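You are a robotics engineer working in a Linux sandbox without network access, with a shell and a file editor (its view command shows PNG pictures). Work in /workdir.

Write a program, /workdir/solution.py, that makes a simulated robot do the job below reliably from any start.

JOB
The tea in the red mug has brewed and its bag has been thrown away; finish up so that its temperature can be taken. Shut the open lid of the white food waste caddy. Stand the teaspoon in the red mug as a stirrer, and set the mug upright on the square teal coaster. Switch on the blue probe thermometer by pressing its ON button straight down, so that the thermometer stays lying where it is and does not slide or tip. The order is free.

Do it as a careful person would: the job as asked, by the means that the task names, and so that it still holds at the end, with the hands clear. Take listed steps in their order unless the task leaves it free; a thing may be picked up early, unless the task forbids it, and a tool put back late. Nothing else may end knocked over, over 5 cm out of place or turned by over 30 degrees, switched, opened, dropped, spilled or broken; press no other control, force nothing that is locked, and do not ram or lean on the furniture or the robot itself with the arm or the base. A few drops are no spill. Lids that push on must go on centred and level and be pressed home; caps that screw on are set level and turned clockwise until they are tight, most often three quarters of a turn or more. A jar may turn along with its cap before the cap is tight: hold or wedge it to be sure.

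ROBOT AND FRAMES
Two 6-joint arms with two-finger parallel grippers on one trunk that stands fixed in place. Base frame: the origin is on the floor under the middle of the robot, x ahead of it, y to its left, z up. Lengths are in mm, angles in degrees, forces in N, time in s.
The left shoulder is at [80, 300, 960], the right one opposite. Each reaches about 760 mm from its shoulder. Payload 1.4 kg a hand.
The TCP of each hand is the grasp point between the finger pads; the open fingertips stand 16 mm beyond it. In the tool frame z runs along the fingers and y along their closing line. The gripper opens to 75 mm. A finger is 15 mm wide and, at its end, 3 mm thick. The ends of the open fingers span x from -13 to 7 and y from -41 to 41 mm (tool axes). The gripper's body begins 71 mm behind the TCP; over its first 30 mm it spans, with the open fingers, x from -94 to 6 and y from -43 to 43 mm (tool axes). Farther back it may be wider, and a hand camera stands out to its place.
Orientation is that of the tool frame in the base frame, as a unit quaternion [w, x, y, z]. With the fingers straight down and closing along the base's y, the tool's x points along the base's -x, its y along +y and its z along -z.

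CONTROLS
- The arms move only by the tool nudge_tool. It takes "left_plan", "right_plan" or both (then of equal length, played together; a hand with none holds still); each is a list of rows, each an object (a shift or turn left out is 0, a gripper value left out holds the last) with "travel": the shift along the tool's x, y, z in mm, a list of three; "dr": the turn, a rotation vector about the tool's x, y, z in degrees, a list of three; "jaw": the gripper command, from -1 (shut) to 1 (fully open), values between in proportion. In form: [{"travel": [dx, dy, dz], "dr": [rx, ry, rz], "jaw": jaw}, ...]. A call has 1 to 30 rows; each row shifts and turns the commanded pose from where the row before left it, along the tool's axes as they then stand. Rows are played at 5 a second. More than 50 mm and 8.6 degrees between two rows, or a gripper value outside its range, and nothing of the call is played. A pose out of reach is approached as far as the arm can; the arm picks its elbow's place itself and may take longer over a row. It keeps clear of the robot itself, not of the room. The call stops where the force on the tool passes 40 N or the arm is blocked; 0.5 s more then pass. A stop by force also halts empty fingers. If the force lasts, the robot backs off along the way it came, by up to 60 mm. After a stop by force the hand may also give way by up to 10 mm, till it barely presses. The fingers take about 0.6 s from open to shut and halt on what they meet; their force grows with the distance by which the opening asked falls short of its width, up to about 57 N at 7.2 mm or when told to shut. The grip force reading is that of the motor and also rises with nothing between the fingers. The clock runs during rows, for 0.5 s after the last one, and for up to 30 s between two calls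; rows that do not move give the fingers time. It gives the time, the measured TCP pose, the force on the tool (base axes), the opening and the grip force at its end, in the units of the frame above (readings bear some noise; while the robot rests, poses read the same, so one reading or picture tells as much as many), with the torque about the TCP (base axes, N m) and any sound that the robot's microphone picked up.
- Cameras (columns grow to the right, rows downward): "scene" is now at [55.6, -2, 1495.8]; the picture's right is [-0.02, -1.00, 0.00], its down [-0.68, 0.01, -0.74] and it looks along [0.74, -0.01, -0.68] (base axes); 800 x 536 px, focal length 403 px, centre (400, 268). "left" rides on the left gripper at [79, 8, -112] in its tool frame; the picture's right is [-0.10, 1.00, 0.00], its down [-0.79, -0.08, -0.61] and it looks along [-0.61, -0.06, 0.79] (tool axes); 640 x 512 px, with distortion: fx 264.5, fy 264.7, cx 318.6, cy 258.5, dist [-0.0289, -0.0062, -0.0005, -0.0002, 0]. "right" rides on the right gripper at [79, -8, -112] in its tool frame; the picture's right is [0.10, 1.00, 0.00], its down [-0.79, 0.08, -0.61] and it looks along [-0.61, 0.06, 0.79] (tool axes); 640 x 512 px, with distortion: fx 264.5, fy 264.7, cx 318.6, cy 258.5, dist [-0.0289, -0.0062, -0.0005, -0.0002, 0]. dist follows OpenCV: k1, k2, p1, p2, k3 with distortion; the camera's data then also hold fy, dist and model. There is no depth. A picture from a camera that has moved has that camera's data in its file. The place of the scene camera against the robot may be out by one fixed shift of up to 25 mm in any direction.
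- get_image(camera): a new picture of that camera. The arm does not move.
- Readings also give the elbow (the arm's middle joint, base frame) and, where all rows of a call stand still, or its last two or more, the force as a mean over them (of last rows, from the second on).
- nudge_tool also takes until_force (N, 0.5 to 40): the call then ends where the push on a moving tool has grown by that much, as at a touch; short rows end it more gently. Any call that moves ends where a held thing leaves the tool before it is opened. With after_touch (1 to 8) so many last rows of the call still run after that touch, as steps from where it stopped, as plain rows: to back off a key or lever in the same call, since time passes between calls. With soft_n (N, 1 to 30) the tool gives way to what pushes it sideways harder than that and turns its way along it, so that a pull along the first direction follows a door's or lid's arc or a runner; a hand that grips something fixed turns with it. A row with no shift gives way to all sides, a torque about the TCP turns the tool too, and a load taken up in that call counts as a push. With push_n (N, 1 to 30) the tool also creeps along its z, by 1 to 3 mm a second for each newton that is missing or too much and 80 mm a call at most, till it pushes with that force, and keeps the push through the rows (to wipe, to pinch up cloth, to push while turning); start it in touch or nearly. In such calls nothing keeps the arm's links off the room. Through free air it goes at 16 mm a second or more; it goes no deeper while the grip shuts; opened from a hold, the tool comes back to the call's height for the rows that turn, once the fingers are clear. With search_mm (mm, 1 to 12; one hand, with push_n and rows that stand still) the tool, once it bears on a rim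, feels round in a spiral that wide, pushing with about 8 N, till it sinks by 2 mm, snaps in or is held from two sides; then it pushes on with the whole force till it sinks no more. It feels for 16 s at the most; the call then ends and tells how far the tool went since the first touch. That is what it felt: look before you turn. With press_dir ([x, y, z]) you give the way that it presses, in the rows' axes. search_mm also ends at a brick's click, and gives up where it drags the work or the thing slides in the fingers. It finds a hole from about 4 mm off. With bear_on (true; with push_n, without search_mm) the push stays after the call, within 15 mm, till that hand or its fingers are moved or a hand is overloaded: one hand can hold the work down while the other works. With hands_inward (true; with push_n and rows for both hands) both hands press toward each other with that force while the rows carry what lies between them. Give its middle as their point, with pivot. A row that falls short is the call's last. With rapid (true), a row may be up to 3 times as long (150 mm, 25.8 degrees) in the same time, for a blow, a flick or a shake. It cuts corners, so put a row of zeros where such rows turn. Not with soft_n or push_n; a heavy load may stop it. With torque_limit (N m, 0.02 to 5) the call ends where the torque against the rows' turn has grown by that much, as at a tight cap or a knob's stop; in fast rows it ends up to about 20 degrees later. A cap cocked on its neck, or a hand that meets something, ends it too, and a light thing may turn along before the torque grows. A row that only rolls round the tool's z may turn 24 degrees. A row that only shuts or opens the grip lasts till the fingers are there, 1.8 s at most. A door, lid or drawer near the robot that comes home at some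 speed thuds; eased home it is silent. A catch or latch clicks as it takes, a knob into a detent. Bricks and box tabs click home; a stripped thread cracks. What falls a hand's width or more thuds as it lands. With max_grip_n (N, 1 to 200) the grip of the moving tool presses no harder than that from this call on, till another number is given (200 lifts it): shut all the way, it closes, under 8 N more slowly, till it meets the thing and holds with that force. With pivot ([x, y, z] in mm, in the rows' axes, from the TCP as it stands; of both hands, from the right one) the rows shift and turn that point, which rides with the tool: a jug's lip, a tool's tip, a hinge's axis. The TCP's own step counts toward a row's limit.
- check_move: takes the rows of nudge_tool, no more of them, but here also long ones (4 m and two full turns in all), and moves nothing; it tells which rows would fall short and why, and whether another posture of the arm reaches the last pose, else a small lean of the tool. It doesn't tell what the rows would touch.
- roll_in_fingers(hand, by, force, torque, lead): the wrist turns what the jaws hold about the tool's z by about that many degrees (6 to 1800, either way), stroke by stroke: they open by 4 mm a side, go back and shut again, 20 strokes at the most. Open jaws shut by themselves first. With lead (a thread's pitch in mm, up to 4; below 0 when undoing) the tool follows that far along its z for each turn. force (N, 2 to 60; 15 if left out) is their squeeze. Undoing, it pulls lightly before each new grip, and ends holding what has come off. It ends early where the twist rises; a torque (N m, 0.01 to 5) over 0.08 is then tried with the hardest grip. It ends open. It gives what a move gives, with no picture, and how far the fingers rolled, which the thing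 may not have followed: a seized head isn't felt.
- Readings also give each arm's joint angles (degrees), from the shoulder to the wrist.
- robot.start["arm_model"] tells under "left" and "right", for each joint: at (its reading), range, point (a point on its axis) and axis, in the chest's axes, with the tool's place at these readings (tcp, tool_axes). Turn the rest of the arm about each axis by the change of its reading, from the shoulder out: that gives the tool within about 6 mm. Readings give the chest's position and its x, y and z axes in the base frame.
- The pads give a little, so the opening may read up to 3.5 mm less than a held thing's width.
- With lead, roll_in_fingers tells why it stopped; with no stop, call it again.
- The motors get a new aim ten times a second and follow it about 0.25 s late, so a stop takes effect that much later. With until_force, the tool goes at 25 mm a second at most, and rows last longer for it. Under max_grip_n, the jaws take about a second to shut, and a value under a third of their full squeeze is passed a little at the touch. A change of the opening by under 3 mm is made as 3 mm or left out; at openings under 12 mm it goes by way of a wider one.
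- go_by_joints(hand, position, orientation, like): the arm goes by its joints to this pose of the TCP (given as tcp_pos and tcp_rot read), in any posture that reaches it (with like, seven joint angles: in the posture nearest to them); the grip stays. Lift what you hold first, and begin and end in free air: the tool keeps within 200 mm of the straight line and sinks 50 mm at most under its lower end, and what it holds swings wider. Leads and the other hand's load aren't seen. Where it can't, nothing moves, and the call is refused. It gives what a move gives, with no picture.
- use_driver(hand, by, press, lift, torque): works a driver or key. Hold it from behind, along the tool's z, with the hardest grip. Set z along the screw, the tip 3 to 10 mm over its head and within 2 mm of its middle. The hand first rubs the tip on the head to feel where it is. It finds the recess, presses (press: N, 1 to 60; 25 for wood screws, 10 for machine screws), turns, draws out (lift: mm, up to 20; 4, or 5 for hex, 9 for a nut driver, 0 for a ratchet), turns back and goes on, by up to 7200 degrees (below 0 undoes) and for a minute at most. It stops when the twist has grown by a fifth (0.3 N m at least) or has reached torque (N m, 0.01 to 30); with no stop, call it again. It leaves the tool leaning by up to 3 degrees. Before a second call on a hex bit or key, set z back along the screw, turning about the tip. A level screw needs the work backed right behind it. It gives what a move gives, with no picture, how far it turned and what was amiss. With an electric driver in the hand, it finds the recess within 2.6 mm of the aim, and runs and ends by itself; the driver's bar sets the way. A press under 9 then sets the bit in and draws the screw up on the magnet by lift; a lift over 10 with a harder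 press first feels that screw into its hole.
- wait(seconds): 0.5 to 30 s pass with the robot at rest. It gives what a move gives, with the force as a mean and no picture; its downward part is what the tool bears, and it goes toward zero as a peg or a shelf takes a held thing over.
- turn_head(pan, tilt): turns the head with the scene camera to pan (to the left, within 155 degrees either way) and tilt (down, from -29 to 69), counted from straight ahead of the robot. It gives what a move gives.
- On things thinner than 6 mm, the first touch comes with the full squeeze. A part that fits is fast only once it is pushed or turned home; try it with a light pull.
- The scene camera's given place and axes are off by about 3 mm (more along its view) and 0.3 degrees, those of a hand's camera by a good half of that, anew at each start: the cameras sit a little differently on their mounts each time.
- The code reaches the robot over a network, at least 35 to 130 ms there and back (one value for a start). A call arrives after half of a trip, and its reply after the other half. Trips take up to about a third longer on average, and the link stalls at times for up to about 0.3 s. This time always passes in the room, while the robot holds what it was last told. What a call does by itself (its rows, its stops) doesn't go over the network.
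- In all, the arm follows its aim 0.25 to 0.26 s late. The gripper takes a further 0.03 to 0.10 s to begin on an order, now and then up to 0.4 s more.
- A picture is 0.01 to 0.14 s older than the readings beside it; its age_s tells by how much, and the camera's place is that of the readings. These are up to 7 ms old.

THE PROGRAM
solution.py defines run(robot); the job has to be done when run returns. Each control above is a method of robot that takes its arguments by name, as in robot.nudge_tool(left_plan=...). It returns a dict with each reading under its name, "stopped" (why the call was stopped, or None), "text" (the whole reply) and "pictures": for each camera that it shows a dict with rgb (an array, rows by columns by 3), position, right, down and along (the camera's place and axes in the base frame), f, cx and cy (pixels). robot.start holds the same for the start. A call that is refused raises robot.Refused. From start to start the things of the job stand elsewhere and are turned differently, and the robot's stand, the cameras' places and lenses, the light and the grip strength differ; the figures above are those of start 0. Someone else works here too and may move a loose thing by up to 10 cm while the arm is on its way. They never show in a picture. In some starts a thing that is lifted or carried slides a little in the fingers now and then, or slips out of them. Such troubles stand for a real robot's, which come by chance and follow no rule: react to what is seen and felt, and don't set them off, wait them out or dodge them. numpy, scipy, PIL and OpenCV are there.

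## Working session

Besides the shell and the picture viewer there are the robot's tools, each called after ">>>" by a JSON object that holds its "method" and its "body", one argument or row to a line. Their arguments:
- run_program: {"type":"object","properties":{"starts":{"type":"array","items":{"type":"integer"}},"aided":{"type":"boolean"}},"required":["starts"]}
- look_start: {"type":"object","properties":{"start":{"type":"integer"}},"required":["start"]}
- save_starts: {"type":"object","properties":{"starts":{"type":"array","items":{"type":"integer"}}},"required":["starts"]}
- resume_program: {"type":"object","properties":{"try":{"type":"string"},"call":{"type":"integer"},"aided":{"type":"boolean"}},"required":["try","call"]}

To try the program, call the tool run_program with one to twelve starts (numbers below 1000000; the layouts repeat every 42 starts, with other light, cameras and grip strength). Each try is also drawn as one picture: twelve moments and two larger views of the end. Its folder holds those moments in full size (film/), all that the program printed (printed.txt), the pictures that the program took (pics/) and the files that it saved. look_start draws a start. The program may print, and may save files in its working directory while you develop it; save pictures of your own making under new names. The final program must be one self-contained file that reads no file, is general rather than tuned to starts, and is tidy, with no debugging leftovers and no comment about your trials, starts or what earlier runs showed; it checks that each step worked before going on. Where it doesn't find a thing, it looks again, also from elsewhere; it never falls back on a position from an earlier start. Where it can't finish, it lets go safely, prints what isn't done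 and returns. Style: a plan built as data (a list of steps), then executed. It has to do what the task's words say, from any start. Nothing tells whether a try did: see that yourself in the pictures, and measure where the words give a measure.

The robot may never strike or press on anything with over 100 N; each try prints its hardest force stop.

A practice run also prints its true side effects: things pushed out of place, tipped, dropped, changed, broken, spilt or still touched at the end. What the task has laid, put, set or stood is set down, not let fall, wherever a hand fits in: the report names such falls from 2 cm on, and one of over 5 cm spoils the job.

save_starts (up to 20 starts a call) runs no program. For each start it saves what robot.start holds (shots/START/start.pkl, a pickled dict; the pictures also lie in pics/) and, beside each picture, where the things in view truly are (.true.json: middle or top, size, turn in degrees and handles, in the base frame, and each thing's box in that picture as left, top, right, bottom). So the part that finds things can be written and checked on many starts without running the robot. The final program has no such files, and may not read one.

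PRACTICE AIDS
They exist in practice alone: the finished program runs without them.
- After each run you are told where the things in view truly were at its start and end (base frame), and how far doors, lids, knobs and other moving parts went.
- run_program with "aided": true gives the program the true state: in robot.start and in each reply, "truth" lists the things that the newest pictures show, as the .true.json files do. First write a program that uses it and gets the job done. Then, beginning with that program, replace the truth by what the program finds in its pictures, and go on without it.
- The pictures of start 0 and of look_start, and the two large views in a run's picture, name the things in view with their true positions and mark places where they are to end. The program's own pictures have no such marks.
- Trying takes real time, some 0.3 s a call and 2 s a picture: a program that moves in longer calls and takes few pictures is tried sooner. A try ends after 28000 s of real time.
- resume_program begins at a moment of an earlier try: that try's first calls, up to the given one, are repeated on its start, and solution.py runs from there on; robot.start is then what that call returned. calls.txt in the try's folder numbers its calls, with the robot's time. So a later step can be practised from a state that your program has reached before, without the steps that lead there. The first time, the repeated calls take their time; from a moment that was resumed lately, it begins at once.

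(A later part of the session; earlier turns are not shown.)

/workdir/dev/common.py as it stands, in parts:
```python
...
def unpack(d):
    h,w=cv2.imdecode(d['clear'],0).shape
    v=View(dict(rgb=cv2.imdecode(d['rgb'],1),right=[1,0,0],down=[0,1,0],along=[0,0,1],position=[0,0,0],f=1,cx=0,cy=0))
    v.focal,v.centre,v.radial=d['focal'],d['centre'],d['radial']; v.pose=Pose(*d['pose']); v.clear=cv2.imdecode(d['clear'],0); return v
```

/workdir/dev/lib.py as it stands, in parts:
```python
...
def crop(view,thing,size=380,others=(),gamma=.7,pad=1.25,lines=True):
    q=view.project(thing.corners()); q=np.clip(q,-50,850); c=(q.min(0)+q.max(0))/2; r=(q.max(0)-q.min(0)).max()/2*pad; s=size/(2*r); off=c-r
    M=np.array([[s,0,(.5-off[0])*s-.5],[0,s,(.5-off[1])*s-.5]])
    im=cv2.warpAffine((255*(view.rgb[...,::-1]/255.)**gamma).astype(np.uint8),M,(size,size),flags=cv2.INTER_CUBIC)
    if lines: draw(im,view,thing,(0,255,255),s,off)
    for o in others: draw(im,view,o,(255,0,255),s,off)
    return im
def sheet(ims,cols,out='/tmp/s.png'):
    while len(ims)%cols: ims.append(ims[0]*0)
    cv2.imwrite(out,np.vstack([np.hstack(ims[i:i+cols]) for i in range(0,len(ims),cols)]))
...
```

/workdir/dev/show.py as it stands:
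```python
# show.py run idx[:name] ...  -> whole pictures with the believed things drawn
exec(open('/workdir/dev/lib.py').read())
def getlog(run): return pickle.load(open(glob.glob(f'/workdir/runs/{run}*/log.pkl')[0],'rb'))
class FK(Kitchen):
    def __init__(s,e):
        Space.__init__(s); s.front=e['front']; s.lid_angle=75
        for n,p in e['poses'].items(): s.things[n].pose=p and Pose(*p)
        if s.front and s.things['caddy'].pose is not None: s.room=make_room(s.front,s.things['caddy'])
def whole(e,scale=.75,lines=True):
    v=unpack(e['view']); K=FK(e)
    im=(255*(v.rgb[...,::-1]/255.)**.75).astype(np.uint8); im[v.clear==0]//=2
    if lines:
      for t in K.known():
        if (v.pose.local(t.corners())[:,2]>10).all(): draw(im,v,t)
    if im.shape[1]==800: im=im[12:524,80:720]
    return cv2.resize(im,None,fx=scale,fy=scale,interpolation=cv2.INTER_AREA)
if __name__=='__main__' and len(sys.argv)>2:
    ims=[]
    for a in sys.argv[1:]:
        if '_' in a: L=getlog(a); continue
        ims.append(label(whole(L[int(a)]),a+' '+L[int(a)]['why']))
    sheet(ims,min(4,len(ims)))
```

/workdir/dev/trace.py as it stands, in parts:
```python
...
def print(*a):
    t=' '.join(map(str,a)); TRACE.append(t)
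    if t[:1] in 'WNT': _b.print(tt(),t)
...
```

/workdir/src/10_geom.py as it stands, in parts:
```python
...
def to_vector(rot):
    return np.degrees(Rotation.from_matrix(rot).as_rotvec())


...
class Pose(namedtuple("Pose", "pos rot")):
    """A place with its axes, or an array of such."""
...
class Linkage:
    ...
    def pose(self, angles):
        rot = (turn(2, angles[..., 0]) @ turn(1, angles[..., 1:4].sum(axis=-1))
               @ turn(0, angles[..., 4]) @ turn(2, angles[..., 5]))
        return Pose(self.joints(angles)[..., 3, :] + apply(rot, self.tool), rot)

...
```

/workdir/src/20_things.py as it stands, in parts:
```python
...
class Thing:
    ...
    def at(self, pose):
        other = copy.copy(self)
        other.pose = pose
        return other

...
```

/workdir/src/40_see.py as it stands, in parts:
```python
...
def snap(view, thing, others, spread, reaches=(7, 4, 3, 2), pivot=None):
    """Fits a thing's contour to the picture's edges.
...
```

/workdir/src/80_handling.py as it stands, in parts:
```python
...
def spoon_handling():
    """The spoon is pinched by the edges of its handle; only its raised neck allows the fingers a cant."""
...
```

>>> {"method": "run_program", "body": {
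  "starts": [22,4,6,7,29,11,9,20],
  "aided": true
}}

```text
start 22: the program ran to its end; ended at 1203 s after 461 calls; force stops 0; side effects: none; picture: runs/016_start22/film.png
truly, at the start (base frame, mm): caddy lid middle [758.0, 350.0, 1155.0], turned to 75.0 degrees (shut 0.0, open 75.0); probe thermometer button middle [430.0, -108.0, 918.0], slid to -0.0 (shut 0.0, open 3.0); teaspoon middle [600.0, 119.0, 905.0], turned -168.0 degrees; mug middle [728.0, 167.0, 946.0], turned 93.0 degrees; coaster middle [743.0, -64.0, 903.0], turned -55.0 degrees; probe thermometer middle [491.0, -40.0, 908.0], turned 48.0 degrees; food waste caddy middle [710.0, 350.0, 1008.0], turned -90.0 degrees
truly, at the end (base frame, mm): caddy lid middle [710.0, 349.0, 1145.0], turned to -0.0 degrees (shut 0.0, open 75.0); probe thermometer button middle [428.0, -109.0, 918.0], slid to -0.0 (shut 0.0, open 3.0); teaspoon middle [718.0, -74.0, 974.0], turned 13.0 degrees; mug middle [721.0, -73.0, 952.0], turned -154.0 degrees; coaster middle [759.0, -77.0, 903.0], turned -52.0 degrees; probe thermometer middle [493.0, -44.0, 908.0], turned 45.0 degrees; cleaning cloth middle [571.0, 665.0, 906.0], its own corners [[543.0, 792.0, 904.0], [508.0, 556.0, 904.0], [511.0, 555.0, 906.0], [545.0, 789.0, 906.0]], 56% lying open
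truly, parts that move: caddy lid turns from 0 (shut) to 75 (open) degrees: 75 at the start, -0 to 75 on the way, -0 at the end; probe thermometer button slides from 0 (shut) to 3 (open) mm: -0 at the start, -0 to 3 on the way, -0 at the end; end cupboard door turns from 0 (shut) to 105 (open) degrees: 0 at the start, 0 to 0 on the way, 0 at the end
 316 While trying to set the mug on the coaster: the right arm was stopped (stopped in row 9 (right hand): the held thing left the tool; the commanded pose is now the measured one)
 402 While trying to set the mug on the coaster: no grasp takes the mug where it has to go
 429 While trying to set the mug on the coaster: no grasp takes the mug where it has to go
 444 While trying to set the mug on the coaster: no grasp takes the mug where it has to go
 548 While trying to stand the teaspoon in the mug: the spoon is not where it was
 651 While trying to stand the teaspoon in the mug: the right arm was stopped (stopped in row 5 (right hand): the held thing left the tool; the commanded pose is now the measured one)
 690 While trying to stand the teaspoon in the mug: the right arm was stopped (stopped in row 4 (right hand): the held thing left the tool; the commanded pose is now the measured one)
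 847 While trying to set the mug on the coaster: no grasp takes the mug where it has to go
 878 While trying to set the mug on the coaster: no grasp takes the mug where it has to go
 909 While trying to set the mug on the coaster: no grasp takes the mug where it has to go
 952 While trying to set the mug on the coaster: no grasp takes the mug where it has to go
 993 While trying to set the mug on the coaster: no grasp takes the mug where it has to go
1026 While trying to set the mug on the coaster: no grasp takes the mug where it has to go
1073 While trying to set the mug on the coaster: no grasp takes the mug where it has to go
1126 While trying to stand the teaspoon in the mug: the spoon is not where it was
1160 While trying to stand the teaspoon in the mug: the fingers did not get hold of the spoon
1181 While trying to stand the teaspoon in the mug: the spoon is not where it was
1203 Not done: set the mug on the coaster

start 4: the program ran to its end; ended at 370 s after 183 calls; force stops 0; side effects: none; picture: runs/016_start4/film.png
truly, at the start (base frame, mm): caddy lid middle [708.0, 200.0, 1155.0], turned to 75.0 degrees (shut 0.0, open 75.0); probe thermometer button middle [448.0, -229.0, 918.0], slid to -0.0 (shut 0.0, open 3.0); teaspoon middle [433.0, -21.0, 905.0], turned -150.0 degrees; mug middle [684.0, 20.0, 946.0], turned 161.0 degrees; coaster middle [636.0, -284.0, 903.0], turned 78.0 degrees; probe thermometer middle [481.0, -314.0, 908.0], turned -68.0 degrees; cleaning cloth middle [521.0, 515.0, 906.0], its own corners [[493.0, 642.0, 904.0], [458.0, 406.0, 904.0], [461.0, 405.0, 906.0], [495.0, 639.0, 906.0]], 56% lying open; food waste caddy middle [660.0, 200.0, 1008.0], turned -90.0 degrees; dishwasher door middle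 [430.0, 450.0, 520.0], turned to -0.0 degrees (shut 0.0, open 88.0); end cupboard door middle [409.0, -137.0, 511.0], turned to 0.0 degrees (shut 0.0, open 105.0)
truly, at the end (base frame, mm): caddy lid middle [660.0, 200.0, 1145.0], turned to -0.0 degrees (shut 0.0, open 75.0); probe thermometer button middle [448.0, -229.0, 918.0], slid to -0.0 (shut 0.0, open 3.0); teaspoon middle [657.0, -271.0, 975.0], turned -157.0 degrees; mug middle [645.0, -267.0, 952.0], turned 69.0 degrees; coaster middle [636.0, -284.0, 903.0], turned 78.0 degrees; probe thermometer middle [481.0, -314.0, 908.0], turned -68.0 degrees; cleaning cloth middle [521.0, 515.0, 906.0], its own corners [[493.0, 642.0, 904.0], [458.0, 406.0, 904.0], [461.0, 405.0, 906.0], [495.0, 639.0, 906.0]], 56% lying open
truly, parts that move: caddy lid turns from 0 (shut) to 75 (open) degrees: 75 at the start, -0 to 75 on the way, -0 at the end; probe thermometer button slides from 0 (shut) to 3 (open) mm: -0 at the start, -0 to 2.3 on the way, -0 at the end; dishwasher door turns from 0 (shut) to 88 (open) degrees: -0 at the start, -0 to -0 on the way, -0 at the end; end cupboard door turns from 0 (shut) to 105 (open) degrees: 0 at the start, 0 to 0 on the way, 0 at the end
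 370 The job is done.

start 6: the program ran to its end; ended at 427 s after 212 calls; force stops 0; side effects: none; picture: runs/016_start6/film.png
truly, at the start (base frame, mm): caddy lid middle [708.0, 200.0, 1155.0], turned to 75.0 degrees (shut 0.0, open 75.0); probe thermometer button middle [457.0, -107.0, 918.0], slid to -0.0 (shut 0.0, open 3.0); teaspoon middle [423.0, 69.0, 905.0], turned 121.0 degrees; mug middle [706.0, -37.0, 946.0], turned -15.0 degrees; coaster middle [540.0, -173.0, 903.0], turned 172.0 degrees; probe thermometer middle [450.0, -198.0, 908.0], turned -94.0 degrees; cleaning cloth middle [521.0, 515.0, 906.0], its own corners [[493.0, 642.0, 904.0], [458.0, 406.0, 904.0], [461.0, 405.0, 906.0], [495.0, 639.0, 906.0]], 56% lying open; food waste caddy middle [660.0, 200.0, 1008.0], turned -90.0 degrees; dishwasher door middle [430.0, 450.0, 520.0], turned to -0.0 degrees (shut 0.0, open 88.0); end cupboard door middle [409.0, -137.0, 511.0], turned to 0.0 degrees (shut 0.0, open 105.0)
truly, at the end (base frame, mm): caddy lid middle [661.0, 200.0, 1145.0], turned to 0.1 degrees (shut 0.0, open 75.0); probe thermometer button middle [457.0, -107.0, 918.0], slid to -0.0 (shut 0.0, open 3.0); teaspoon middle [547.0, -198.0, 976.0], turned 104.0 degrees; mug middle [560.0, -176.0, 952.0], turned -10.0 degrees; coaster middle [540.0, -173.0, 903.0], turned 172.0 degrees; probe thermometer middle [450.0, -198.0, 908.0], turned -94.0 degrees; cleaning cloth middle [521.0, 515.0, 906.0], its own corners [[493.0, 642.0, 904.0], [458.0, 406.0, 904.0], [461.0, 405.0, 906.0], [495.0, 639.0, 906.0]], 56% lying open
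truly, parts that move: caddy lid turns from 0 (shut) to 75 (open) degrees: 75 at the start, -0 to 75 on the way, 0.1 at the end; probe thermometer button slides from 0 (shut) to 3 (open) mm: -0 at the start, -0 to 3 on the way, -0 at the end; dishwasher door turns from 0 (shut) to 88 (open) degrees: -0 at the start, -0 to -0 on the way, -0 at the end; end cupboard door turns from 0 (shut) to 105 (open) degrees: 0 at the start, 0 to 0 on the way, 0 at the end
 291 While trying to stand the teaspoon in the mug: the left arm was stopped (stopped in row 5 (left hand): the held thing left the tool; the commanded pose is now the measured one)
 427 The job is done.

start 7: the program ran to its end; ended at 429 s after 201 calls; force stops 0; side effects: none; picture: runs/016_start7/film.png
truly, at the start (base frame, mm): caddy lid middle [758.0, 250.0, 1155.0], turned to 75.0 degrees (shut 0.0, open 75.0); probe thermometer button middle [538.0, -48.0, 918.0], slid to -0.0 (shut 0.0, open 3.0); teaspoon middle [453.0, 20.0, 905.0], turned 120.0 degrees; mug middle [710.0, 94.0, 946.0], turned -176.0 degrees; coaster middle [699.0, -172.0, 903.0], turned 59.0 degrees; probe thermometer middle [541.0, -139.0, 908.0], turned -88.0 degrees; cleaning cloth middle [571.0, 565.0, 906.0], its own corners [[543.0, 692.0, 904.0], [508.0, 456.0, 904.0], [511.0, 455.0, 906.0], [545.0, 689.0, 906.0]], 56% lying open; food waste caddy middle [710.0, 250.0, 1008.0], turned -90.0 degrees
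truly, at the end (base frame, mm): caddy lid middle [710.0, 250.0, 1145.0], turned to -0.0 degrees (shut 0.0, open 75.0); probe thermometer button middle [538.0, -48.0, 918.0], slid to -0.0 (shut 0.0, open 3.0); teaspoon middle [722.0, -166.0, 975.0], turned -172.0 degrees; mug middle [698.0, -152.0, 952.0], turned 92.0 degrees; coaster middle [700.0, -172.0, 903.0], turned 59.0 degrees; probe thermometer middle [541.0, -139.0, 908.0], turned -88.0 degrees; cleaning cloth middle [571.0, 565.0, 906.0], its own corners [[543.0, 692.0, 904.0], [508.0, 456.0, 904.0], [511.0, 455.0, 906.0], [545.0, 689.0, 906.0]], 56% lying open
truly, parts that move: caddy lid turns from 0 (shut) to 75 (open) degrees: 75 at the start, -0 to 75 on the way, -0 at the end; probe thermometer button slides from 0 (shut) to 3 (open) mm: -0 at the start, -0 to 3 on the way, -0 at the end; end cupboard door turns from 0 (shut) to 105 (open) degrees: 0 at the start, 0 to 0 on the way, 0 at the end
 231 While trying to set the mug on the coaster: a pose is out of the right arm's reach
 429 The job is done.

start 29: the program ran to its end; ended at 413 s after 213 calls; force stops 0; side effects: none; picture: runs/016_start29/film.png
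truly, at the start (base frame, mm): caddy lid middle [758.0, 200.0, 1155.0], turned to 75.0 degrees (shut 0.0, open 75.0); probe thermometer button middle [475.0, -94.0, 918.0], slid to -0.0 (shut 0.0, open 3.0); teaspoon middle [549.0, 175.0, 905.0], turned 29.0 degrees; mug middle [724.0, -114.0, 946.0], turned -46.0 degrees; coaster middle [695.0, -267.0, 903.0], turned -124.0 degrees; probe thermometer middle [472.0, -185.0, 908.0], turned -92.0 degrees; cleaning cloth middle [571.0, 515.0, 906.0], its own corners [[543.0, 642.0, 904.0], [508.0, 406.0, 904.0], [511.0, 405.0, 906.0], [545.0, 639.0, 906.0]], 56% lying open; food waste caddy middle [710.0, 200.0, 1008.0], turned -90.0 degrees; dishwasher door middle [480.0, 450.0, 520.0], turned to -0.0 degrees (shut 0.0, open 88.0); end cupboard door middle [459.0, -137.0, 511.0], turned to 0.0 degrees (shut 0.0, open 105.0)
truly, at the end (base frame, mm): caddy lid middle [714.0, 199.0, 1145.0], turned to 0.1 degrees (shut 0.0, open 75.0); probe thermometer button middle [475.0, -94.0, 918.0], slid to -0.0 (shut 0.0, open 3.0); teaspoon middle [669.0, -270.0, 971.0], turned 10.0 degrees; mug middle [701.0, -279.0, 952.0], turned -41.0 degrees; coaster middle [695.0, -267.0, 903.0], turned -124.0 degrees; probe thermometer middle [472.0, -186.0, 908.0], turned -92.0 degrees; cleaning cloth middle [571.0, 515.0, 906.0], its own corners [[543.0, 642.0, 904.0], [508.0, 406.0, 904.0], [511.0, 405.0, 906.0], [545.0, 639.0, 906.0]], 56% lying open
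truly, parts that move: caddy lid turns from 0 (shut) to 75 (open) degrees: 75 at the start, -0 to 75 on the way, 0.1 at the end; probe thermometer button slides from 0 (shut) to 3 (open) mm: -0 at the start, -0 to 3 on the way, -0 at the end; dishwasher door turns from 0 (shut) to 88 (open) degrees: -0 at the start, -0 to -0 on the way, -0 at the end; end cupboard door turns from 0 (shut) to 105 (open) degrees: 0 at the start, 0 to 0 on the way, 0 at the end
 208 While trying to set the mug on the coaster: a pose is out of the right arm's reach
 413 The job is done.

start 11: the program ran to its end; ended at 278 s after 123 calls; force stops 0; side effects: none; picture: runs/016_start11/film.png
truly, at the start (base frame, mm): caddy lid middle [708.0, 0.0, 1155.0], turned to 75.0 degrees (shut 0.0, open 75.0); probe thermometer button middle [536.0, -359.0, 918.0], slid to -0.0 (shut 0.0, open 3.0); teaspoon middle [426.0, -104.0, 905.0], turned 89.0 degrees; mug middle [584.0, -193.0, 946.0], turned -1.0 degrees; coaster middle [723.0, -272.0, 903.0], turned -97.0 degrees; probe thermometer middle [486.0, -436.0, 908.0], turned -123.0 degrees; cleaning cloth middle [521.0, 315.0, 906.0], its own corners [[493.0, 442.0, 904.0], [458.0, 206.0, 904.0], [461.0, 205.0, 906.0], [495.0, 439.0, 906.0]], 56% lying open; dishwasher door middle [430.0, 250.0, 520.0], turned to -0.0 degrees (shut 0.0, open 88.0); end cupboard door middle [409.0, -337.0, 511.0], turned to 0.0 degrees (shut 0.0, open 105.0); dish cloth middle [732.0, 398.0, 905.0], its own corners [[622.0, 503.0, 906.0], [635.0, 286.0, 904.0], [835.0, 297.0, 906.0], [822.0, 513.0, 904.0]], 100% lying open
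truly, at the end (base frame, mm): caddy lid middle [660.0, 0.0, 1145.0], turned to -0.0 degrees (shut 0.0, open 75.0); probe thermometer button middle [536.0, -359.0, 918.0], slid to -0.0 (shut 0.0, open 3.0); teaspoon middle [752.0, -269.0, 976.0], turned -178.0 degrees; mug middle [744.0, -270.0, 952.0], turned -3.0 degrees; coaster middle [723.0, -272.0, 903.0], turned -97.0 degrees; probe thermometer middle [486.0, -436.0, 908.0], turned -123.0 degrees; cleaning cloth middle [521.0, 315.0, 906.0], its own corners [[493.0, 442.0, 904.0], [458.0, 206.0, 904.0], [461.0, 205.0, 906.0], [495.0, 439.0, 906.0]], 56% lying open
truly, parts that move: caddy lid turns from 0 (shut) to 75 (open) degrees: 75 at the start, -0 to 75 on the way, -0 at the end; probe thermometer button slides from 0 (shut) to 3 (open) mm: -0 at the start, -0 to 3 on the way, -0 at the end; dishwasher door turns from 0 (shut) to 88 (open) degrees: -0 at the start, -0 to -0 on the way, -0 at the end; end cupboard door turns from 0 (shut) to 105 (open) degrees: 0 at the start, 0 to 0 on the way, 0 at the end
 278 The job is done.

start 9: the program ran to its end; ended at 312 s after 166 calls; force stops 0; side effects: none; picture: runs/016_start9/film.png
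truly, at the start (base frame, mm): caddy lid middle [708.0, 150.0, 1155.0], turned to 75.0 degrees (shut 0.0, open 75.0); probe thermometer button middle [468.0, -240.0, 918.0], slid to -0.0 (shut 0.0, open 3.0); teaspoon middle [514.0, -95.0, 905.0], turned -172.0 degrees; mug middle [649.0, -180.0, 946.0], turned -106.0 degrees; coaster middle [628.0, -397.0, 903.0], turned 149.0 degrees; probe thermometer middle [428.0, -323.0, 908.0], turned -116.0 degrees; cleaning cloth middle [521.0, 465.0, 906.0], its own corners [[493.0, 592.0, 904.0], [458.0, 356.0, 904.0], [461.0, 355.0, 906.0], [495.0, 589.0, 906.0]], 56% lying open; dishwasher door middle [430.0, 400.0, 520.0], turned to -0.0 degrees (shut 0.0, open 88.0); food waste caddy middle [660.0, 150.0, 1008.0], turned -90.0 degrees; end cupboard door middle [409.0, -187.0, 511.0], turned to 0.0 degrees (shut 0.0, open 105.0)
truly, at the end (base frame, mm): caddy lid middle [659.0, 150.0, 1145.0], turned to -0.0 degrees (shut 0.0, open 75.0); probe thermometer button middle [468.0, -240.0, 918.0], slid to -0.0 (shut 0.0, open 3.0); teaspoon middle [650.0, -395.0, 973.0], turned 164.0 degrees; mug middle [617.0, -408.0, 952.0], turned -129.0 degrees; coaster middle [628.0, -397.0, 903.0], turned 149.0 degrees; probe thermometer middle [428.0, -323.0, 908.0], turned -116.0 degrees; cleaning cloth middle [521.0, 465.0, 906.0], its own corners [[493.0, 592.0, 904.0], [458.0, 356.0, 904.0], [461.0, 355.0, 906.0], [495.0, 589.0, 906.0]], 56% lying open
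truly, parts that move: caddy lid turns from 0 (shut) to 75 (open) degrees: 75 at the start, -0 to 75 on the way, -0 at the end; probe thermometer button slides from 0 (shut) to 3 (open) mm: -0 at the start, -0 to 2.9 on the way, -0 at the end; dishwasher door turns from 0 (shut) to 88 (open) degrees: -0 at the start, -0 to -0 on the way, -0 at the end; end cupboard door turns from 0 (shut) to 105 (open) degrees: 0 at the start, 0 to 0 on the way, 0 at the end
 312 The job is done.

start 20: the program ran to its end; ended at 1932 s after 605 calls; force stops 0; side effects: none; picture: runs/016_start20/film.png
truly, at the start (base frame, mm): caddy lid middle [708.0, 250.0, 1155.0], turned to 75.0 degrees (shut 0.0, open 75.0); probe thermometer button middle [540.0, -201.0, 918.0], slid to -0.0 (shut 0.0, open 3.0); teaspoon middle [403.0, 17.0, 905.0], turned 117.0 degrees; mug middle [559.0, 33.0, 946.0], turned -28.0 degrees; coaster middle [674.0, -124.0, 903.0], turned -42.0 degrees; probe thermometer middle [451.0, -179.0, 908.0], turned 166.0 degrees; cleaning cloth middle [521.0, 565.0, 906.0], its own corners [[493.0, 692.0, 904.0], [458.0, 456.0, 904.0], [461.0, 455.0, 906.0], [495.0, 689.0, 906.0]], 56% lying open; food waste caddy middle [660.0, 250.0, 1008.0], turned -90.0 degrees; dishwasher door middle [430.0, 500.0, 520.0], turned to -0.0 degrees (shut 0.0, open 88.0); end cupboard door middle [409.0, -87.0, 511.0], turned to 0.0 degrees (shut 0.0, open 105.0)
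truly, at the end (base frame, mm): caddy lid middle [662.0, 250.0, 1145.0], turned to 0.0 degrees (shut 0.0, open 75.0); probe thermometer button middle [540.0, -201.0, 918.0], slid to -0.0 (shut 0.0, open 3.0); teaspoon middle [733.0, -176.0, 905.0], turned 64.0 degrees; mug middle [677.0, -136.0, 952.0], turned -85.0 degrees; coaster middle [674.0, -124.0, 903.0], turned -42.0 degrees; probe thermometer middle [451.0, -179.0, 908.0], turned 166.0 degrees; cleaning cloth middle [521.0, 565.0, 906.0], its own corners [[493.0, 692.0, 904.0], [458.0, 456.0, 904.0], [461.0, 455.0, 906.0], [495.0, 689.0, 906.0]], 56% lying open; food waste caddy middle [663.0, 250.0, 1008.0], turned -90.0 degrees
truly, parts that move: caddy lid turns from 0 (shut) to 75 (open) degrees: 75 at the start, -0 to 75 on the way, 0 at the end; probe thermometer button slides from 0 (shut) to 3 (open) mm: -0 at the start, -0 to 2.5 on the way, -0 at the end; dishwasher door turns from 0 (shut) to 88 (open) degrees: -0 at the start, -0 to -0 on the way, -0 at the end; end cupboard door turns from 0 (shut) to 105 (open) degrees: 0 at the start, 0 to 0 on the way, 0 at the end
 370 While trying to stand the teaspoon in the mug: cannot find the spoon
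 465 While trying to stand the teaspoon in the mug: cannot find the spoon
 558 While trying to stand the teaspoon in the mug: cannot find the spoon
 652 While trying to stand the teaspoon in the mug: cannot find the spoon
 746 While trying to stand the teaspoon in the mug: cannot find the spoon
 840 While trying to stand the teaspoon in the mug: cannot find the spoon
 934 While trying to stand the teaspoon in the mug: cannot find the spoon
1029 While trying to stand the teaspoon in the mug: cannot find the spoon
1181 While trying to stand the teaspoon in the mug: cannot find the spoon
1275 While trying to stand the teaspoon in the mug: cannot find the spoon
1369 While trying to stand the teaspoon in the mug: cannot find the spoon
1464 While trying to stand the teaspoon in the mug: cannot find the spoon
1560 While trying to stand the teaspoon in the mug: cannot find the spoon
1652 While trying to stand the teaspoon in the mug: cannot find the spoon
1744 While trying to stand the teaspoon in the mug: cannot find the spoon
1834 While trying to stand the teaspoon in the mug: cannot find the spoon
1926 While trying to stand the teaspoon in the mug: cannot find the spoon
1932 Not done: stand the teaspoon in the mug
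```

```bash
cd /workdir && python3 dev/odd.py 016
```

```text
== 016_start11 mRp58 sRp0 | 0.70 | right p11 -2.0 | 278 END 41 cpu 53 real 742
== 016_start20 mRp58 sRp10 | 0.21 0.26 0.20 0.24 0.26 0.19 0.22 0.24 0.18 0.21 0.27 0.20 0.25 0.22 0.17 0.20 0.24 0.20 0.18 0.22 0.16 0.25 0.27 0.14 0.21 0.24 0.18 0.20 0.22 0.21 0.24 0.22 0.20 0.22 0.22 0.18 0.21 0.23 0.22 0.18 0.24 0.20 0.22 0.24 0.18 0.24 0.25 0.17 0.25 0.26 0.15 | right p8 -6.0 | 1932 END 229 cpu 413 real 4019
 259   #33 hold w 11.3 sup 0.67 shift [ 3.  1. 13.] turn [ -0. -14.  -0.] z 1076 err [-6, -10, 59] yaw 143 tilt 75/92
While trying to stand the teaspoon in the mug: cannot find the spoon
While trying to stand the teaspoon in the mug: cannot find the spoon
While trying to stand the teaspoon in the mug: cannot find the spoon
While trying to stand the teaspoon in the mug: cannot find the spoon
While trying to stand the teaspoon in the mug: cannot find the spoon
While trying to stand the teaspoon in the mug: cannot find the spoon
While trying to stand the teaspoon in the mug: cannot find the spoon
While trying to stand the teaspoon in the mug: cannot find the spoon
While trying to stand the teaspoon in the mug: cannot find the spoon
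While trying to stand the teaspoon in the mug: cannot find the spoon
While trying to stand the teaspoon in the mug: cannot find the spoon
While trying to stand the teaspoon in the mug: cannot find the spoon
While trying to stand the teaspoon in the mug: cannot find the spoon
While trying to stand the teaspoon in the mug: cannot find the spoon
While trying to stand the teaspoon in the mug: cannot find the spoon
While trying to stand the teaspoon in the mug: cannot find the spoon
While trying to stand the teaspoon in the mug: cannot find the spoon
Not done: stand the teaspoon in the mug
== 016_start22 mLp66drag mLp58 mRp58 mRp58 sLp40 sRp30 sRp40 sRp10 sRp0 sRp10 sLp10 sLp0 sLp0 | 0.28 0.30 0.18 0.33 0.83 0.31 0.87 | right p8 -6.0 | 1203 END 137 cpu 235 real 2740
 123   #18 inspect spoon r sup 0.74 dz 0 moved 6 err [-190, -364, 0] yaw 74 tilt 0/0
While trying to set the mug on the coaster: the right arm was stopped (stopped in row 9 (right hand): the held thing left the tool; the commanded pose is now the measured one)
 322   #38 glance mug S sup 0.89 dz -1 moved 42 err [4, -1, 0] yaw 0 tilt 0/0
 369   #42 hold w 10.7 sup 0.79 shift [ 14.   1. -12.] turn [ 0. -9. -1.] z 909 err [1, -4, 11] yaw -1 tilt 8/13
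 375   #43 hold w 10.7 sup 0.76 shift [11. -2. -7.] turn [-2. -8.  0.] z 914 err [0, -4, 11] yaw -1 tilt 9/13
 393   #45 glance coaster S sup 0.63 dz 6 moved 22 err [3, -5, 0] yaw 1 tilt 0/0
 393   #45 glance spoon S sup 0.75 dz 0 moved 325 err [0, -1, 0] yaw 1 tilt 0/0
While trying to set the mug on the coaster: no grasp takes the mug where it has to go
While trying to set the mug on the coaster: no grasp takes the mug where it has to go
While trying to set the mug on the coaster: no grasp takes the mug where it has to go
While trying to stand the teaspoon in the mug: the spoon is not where it was
 556   #64 glance spoon S sup 0.80 dz 6 moved 72 err [2, -1, 0] yaw 0 tilt 0/0
While trying to stand the teaspoon in the mug: the right arm was stopped (stopped in row 5 (right hand): the held thing left the tool; the commanded pose is now the measured one)
 656   #74 glance spoon S sup 0.89 dz 6 moved 18 err [0, -7, 0] yaw -0 tilt 0/0
While trying to stand the teaspoon in the mug: the right arm was stopped (stopped in row 4 (right hand): the held thing left the tool; the commanded pose is now the measured one)
 724   #82 glance spoon S sup 0.91 dz 0 moved 0 err [1, -7, 0] yaw -0 tilt 0/0
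 847   #98 inspect mug l sup 0.88 dz 3 moved 16 err [-3, -11, 0] yaw 6 tilt 0/0
 847   handle err [-3, -11, 0] yaw 6 tilt 0/0
While trying to set the mug on the coaster: no grasp takes the mug where it has to go
 878   #101 inspect mug l sup 0.87 dz 0 moved 15 err [-3, -12, 0] yaw 6 tilt 0/0
 878   handle err [-3, -12, 0] yaw 2 tilt 0/0
While trying to set the mug on the coaster: no grasp takes the mug where it has to go
 888   #102 glance spoon S sup 0.63 dz -6 moved 0 err [-301, 345, -11] yaw 88 tilt 0/115
While trying to set the mug on the coaster: no grasp takes the mug where it has to go
 921   #105 glance spoon S sup 0.77 dz -0 moved 16 err [-301, 328, -11] yaw 88 tilt 0/115
While trying to set the mug on the coaster: no grasp takes the mug where it has to go
While trying to set the mug on the coaster: no grasp takes the mug where it has to go
1026   #117 inspect mug l sup 0.86 dz -2 moved 19 err [-3, -12, 0] yaw 5 tilt 0/0
1026   handle err [-3, -12, 0] yaw 2 tilt 0/0
While trying to set the mug on the coaster: no grasp takes the mug where it has to go
While trying to set the mug on the coaster: no grasp takes the mug where it has to go
1117   #126 inspect spoon l sup 0.74 dz -5 moved 11 err [-310, 321, -11] yaw 81 tilt 0/115
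While trying to stand the teaspoon in the mug: the spoon is not where it was
1133   #128 glance spoon S sup 0.77 dz -0 moved 18 err [-306, 304, -11] yaw 81 tilt 0/115
1138   #129 inspect spoon l sup 0.78 dz -13 moved 17 err [-307, 287, -11] yaw 79 tilt 0/115
1148   #130 track spoon l sup 0.74 dz -3 moved 13 err [-294, 291, -11] yaw 67 tilt 0/115
While trying to stand the teaspoon in the mug: the fingers did not get hold of the spoon
1168   #131 glance spoon S sup 0.74 dz 6 moved 24 err [-301, 271, -11] yaw 86 tilt 0/115
1173   #132 inspect spoon l sup 0.75 dz 6 moved 7 err [-308, 269, -11] yaw 80 tilt 0/115
While trying to stand the teaspoon in the mug: the spoon is not where it was
Not done: set the mug on the coaster
== 016_start29 mRp66drag mRp58 sLp16 sRp40 sRp20 | 0.36 0.68 | right p14 -4.0 | 413 END 61 cpu 62 real 1145
 128   #22 track mug r sup 0.72 dz 1 moved 5 err [11, 1, 0] yaw 2 tilt 0/0
 203   #31 hold w 7.2 sup 0.81 shift [13. 11.  4.] turn [  4.  -6. -13.] z 922 err [10, -3, 13] yaw 1 tilt 7/8
While trying to set the mug on the coaster: a pose is out of the right arm's reach
== 016_start4 mLp58 mRp50 sRp16 sRp0 | 0.96 | right p8 -2.0 | 370 END 54 cpu 56 real 966
 180   #25 hold w 10.5 sup 0.73 shift [ 7. -1. -5.] turn [-1. -4. -0.] z 907 err [3, 7, 8] yaw 0 tilt 4/8
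 282   #39 hold w 8.2 sup 0.77 shift [-1.  1.  1.] turn [-0.  1.  2.] z 931 err [-6, -1, 4] yaw 3 tilt 1/9
 289   #40 hold w 8.2 sup 0.93 shift [ 0. -0. -0.] turn [-1. -1.  1.] z 928 err [0, 3, 3] yaw 4 tilt 2/9
== 016_start6 mRp66drag mRp58 sLp10 sLp20 sLp0 | 0.82 | right p8 -2.0 | 427 END 58 cpu 64 real 1132
  60   lid 76.6 sup 0.59 true 75.0
While trying to stand the teaspoon in the mug: the left arm was stopped (stopped in row 5 (left hand): the held thing left the tool; the commanded pose is now the measured one)
 297   #40 glance spoon S sup 0.96 dz 0 moved 58 err [4, -2, 0] yaw 0 tilt 0/0
== 016_start7 mLp58 mRp58 mRp58 sRp16 sRp0 | 0.74 | right p23 -2.0 | 429 END 59 cpu 59 real 1062
 158   #23 hold w 10.3 sup 0.76 shift [ 16.   2. -12.] turn [  0. -10.  -1.] z 909 err [-4, -3, 11] yaw -1 tilt 10/14
 163   #24 hold w 10.1 sup 0.70 shift [ 8. -1. -5.] turn [-1. -5.  1.] z 914 err [0, 0, 8] yaw 0 tilt 5/10
While trying to set the mug on the coaster: a pose is out of the right arm's reach
== 016_start9 mRp50 sRp30 sRp20 | 0.80 | right p8 -6.0 | 312 END 46 cpu 50 real 761
  60   lid 74.3 sup 0.65 true 75.0
 216   #31 hold w 7.5 sup 0.84 shift [-4.  1. -4.] turn [ 0. 19. -0.] z 924 err [-3, -1, 22] yaw 0 tilt 19/18
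```

```bash
cd /workdir; grep -A4 "MOVE spoon" runs/016_start20/trace.txt | head -6; grep -B4 -A3 "out of the right" runs/016_start7/trace.txt; cat > /tmp/a.py <<'E'
exec(open('/workdir/dev/show.py').read().split("if __name__")[0])
L=getlog('016_start22'); last=None
for i,e in enumerate(L):
    t=np.round(e['T']['thermometer'][:3],0).tolist()
    if t!=last: print(i,e['t'],e['why'],t); last=t
ims=[whole(L[i],.75) for i in (18,42,129)]
L=getlog('016_start20')
ims+=[whole(L[34],.75)]
for i in (32,33):
    e=L[i]; v=unpack(e['view']); K=FK(e); th=K.things['spoon']; tool=Pose(*e['tool'])
    f=snap(v,th,[],spoon_handling().play,(20,14,9,6,3,2),Pose(tool.pos,th.pose.rot)); print(f.support,to_vector(th.pose.rot.T@f.pose.rot))
    ims+=[cv2.resize(crop(v,th,480,lines=False,pad=1.1)[:384],(480,384)),cv2.resize(crop(v,th,480,[th.at(f.pose)],pad=1.1)[:384],(480,384))]
sheet(ims,4)
E
python3 /tmp/a.py
```

```text
 228 MOVE spoon right at [-44.  -0.  16.] p10 open 30 lifts True -> [ 684. -115.  979.] yaw -87 p80 final True
 239   #31 track spoon r sup 0.85 dz 6 moved 2 err [-1, 1, 0] yaw 0 tilt 0/0
 253   #32 hold w 11.3 sup 0.79 shift [ 2. -0.  2.] turn [-0. -4. -1.] z 929 err [0, 1, -1] yaw 0 tilt 4/1
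 259   #33 hold w 11.3 sup 0.67 shift [ 3.  1. 13.] turn [ -0. -14.  -0.] z 1076 err [-6, -10, 59] yaw 143 tilt 75/92
 283   #36 stirrer 0.21
 197 MOVE mug right at [-34.  -2.  83.] p58 open 32 lifts True -> [ 702. -175.  906.] yaw 90 p58 final True
 213   #29 track mug r sup 0.87 dz 3 moved 5 err [2, -1, 0] yaw -2 tilt 0/0
 226   #30 hold w 9.0 sup 0.87 shift [-0. -7.  0.] turn [-5.  2. -1.] z 919 err [7, -2, 8] yaw -2 tilt 5/4
 231   #31 hold w 8.8 sup 0.84 shift [-0. -1. -0.] turn [-0.  1. -0.] z 916 err [4, -6, 4] yaw -3 tilt 2/1
While trying to set the mug on the coaster: a pose is out of the right arm's reach
 249   #34 inspect mug r sup 0.91 dz -3 moved 6 err [4, -2, 0] yaw -4 tilt 0/0
 249   #34 mug_is_on_coaster coaster S sup 0.99 dz -2 moved 2 err [2, -3, 0] yaw -0 tilt 0/0
 249   handle err [4, -2, 0] yaw -3 tilt 0/0
0 4.0 calibrate [453.0, -83.0, 48.0]
43 375.1 check_hold [453.0, -83.0, 46.0]
58 506.3 check_hold [452.0, -85.0, 45.0]
0.7857381 [ 0.1 -4.6 -0.6]
0.662335 [  0.1 -15.7   0.2]
```

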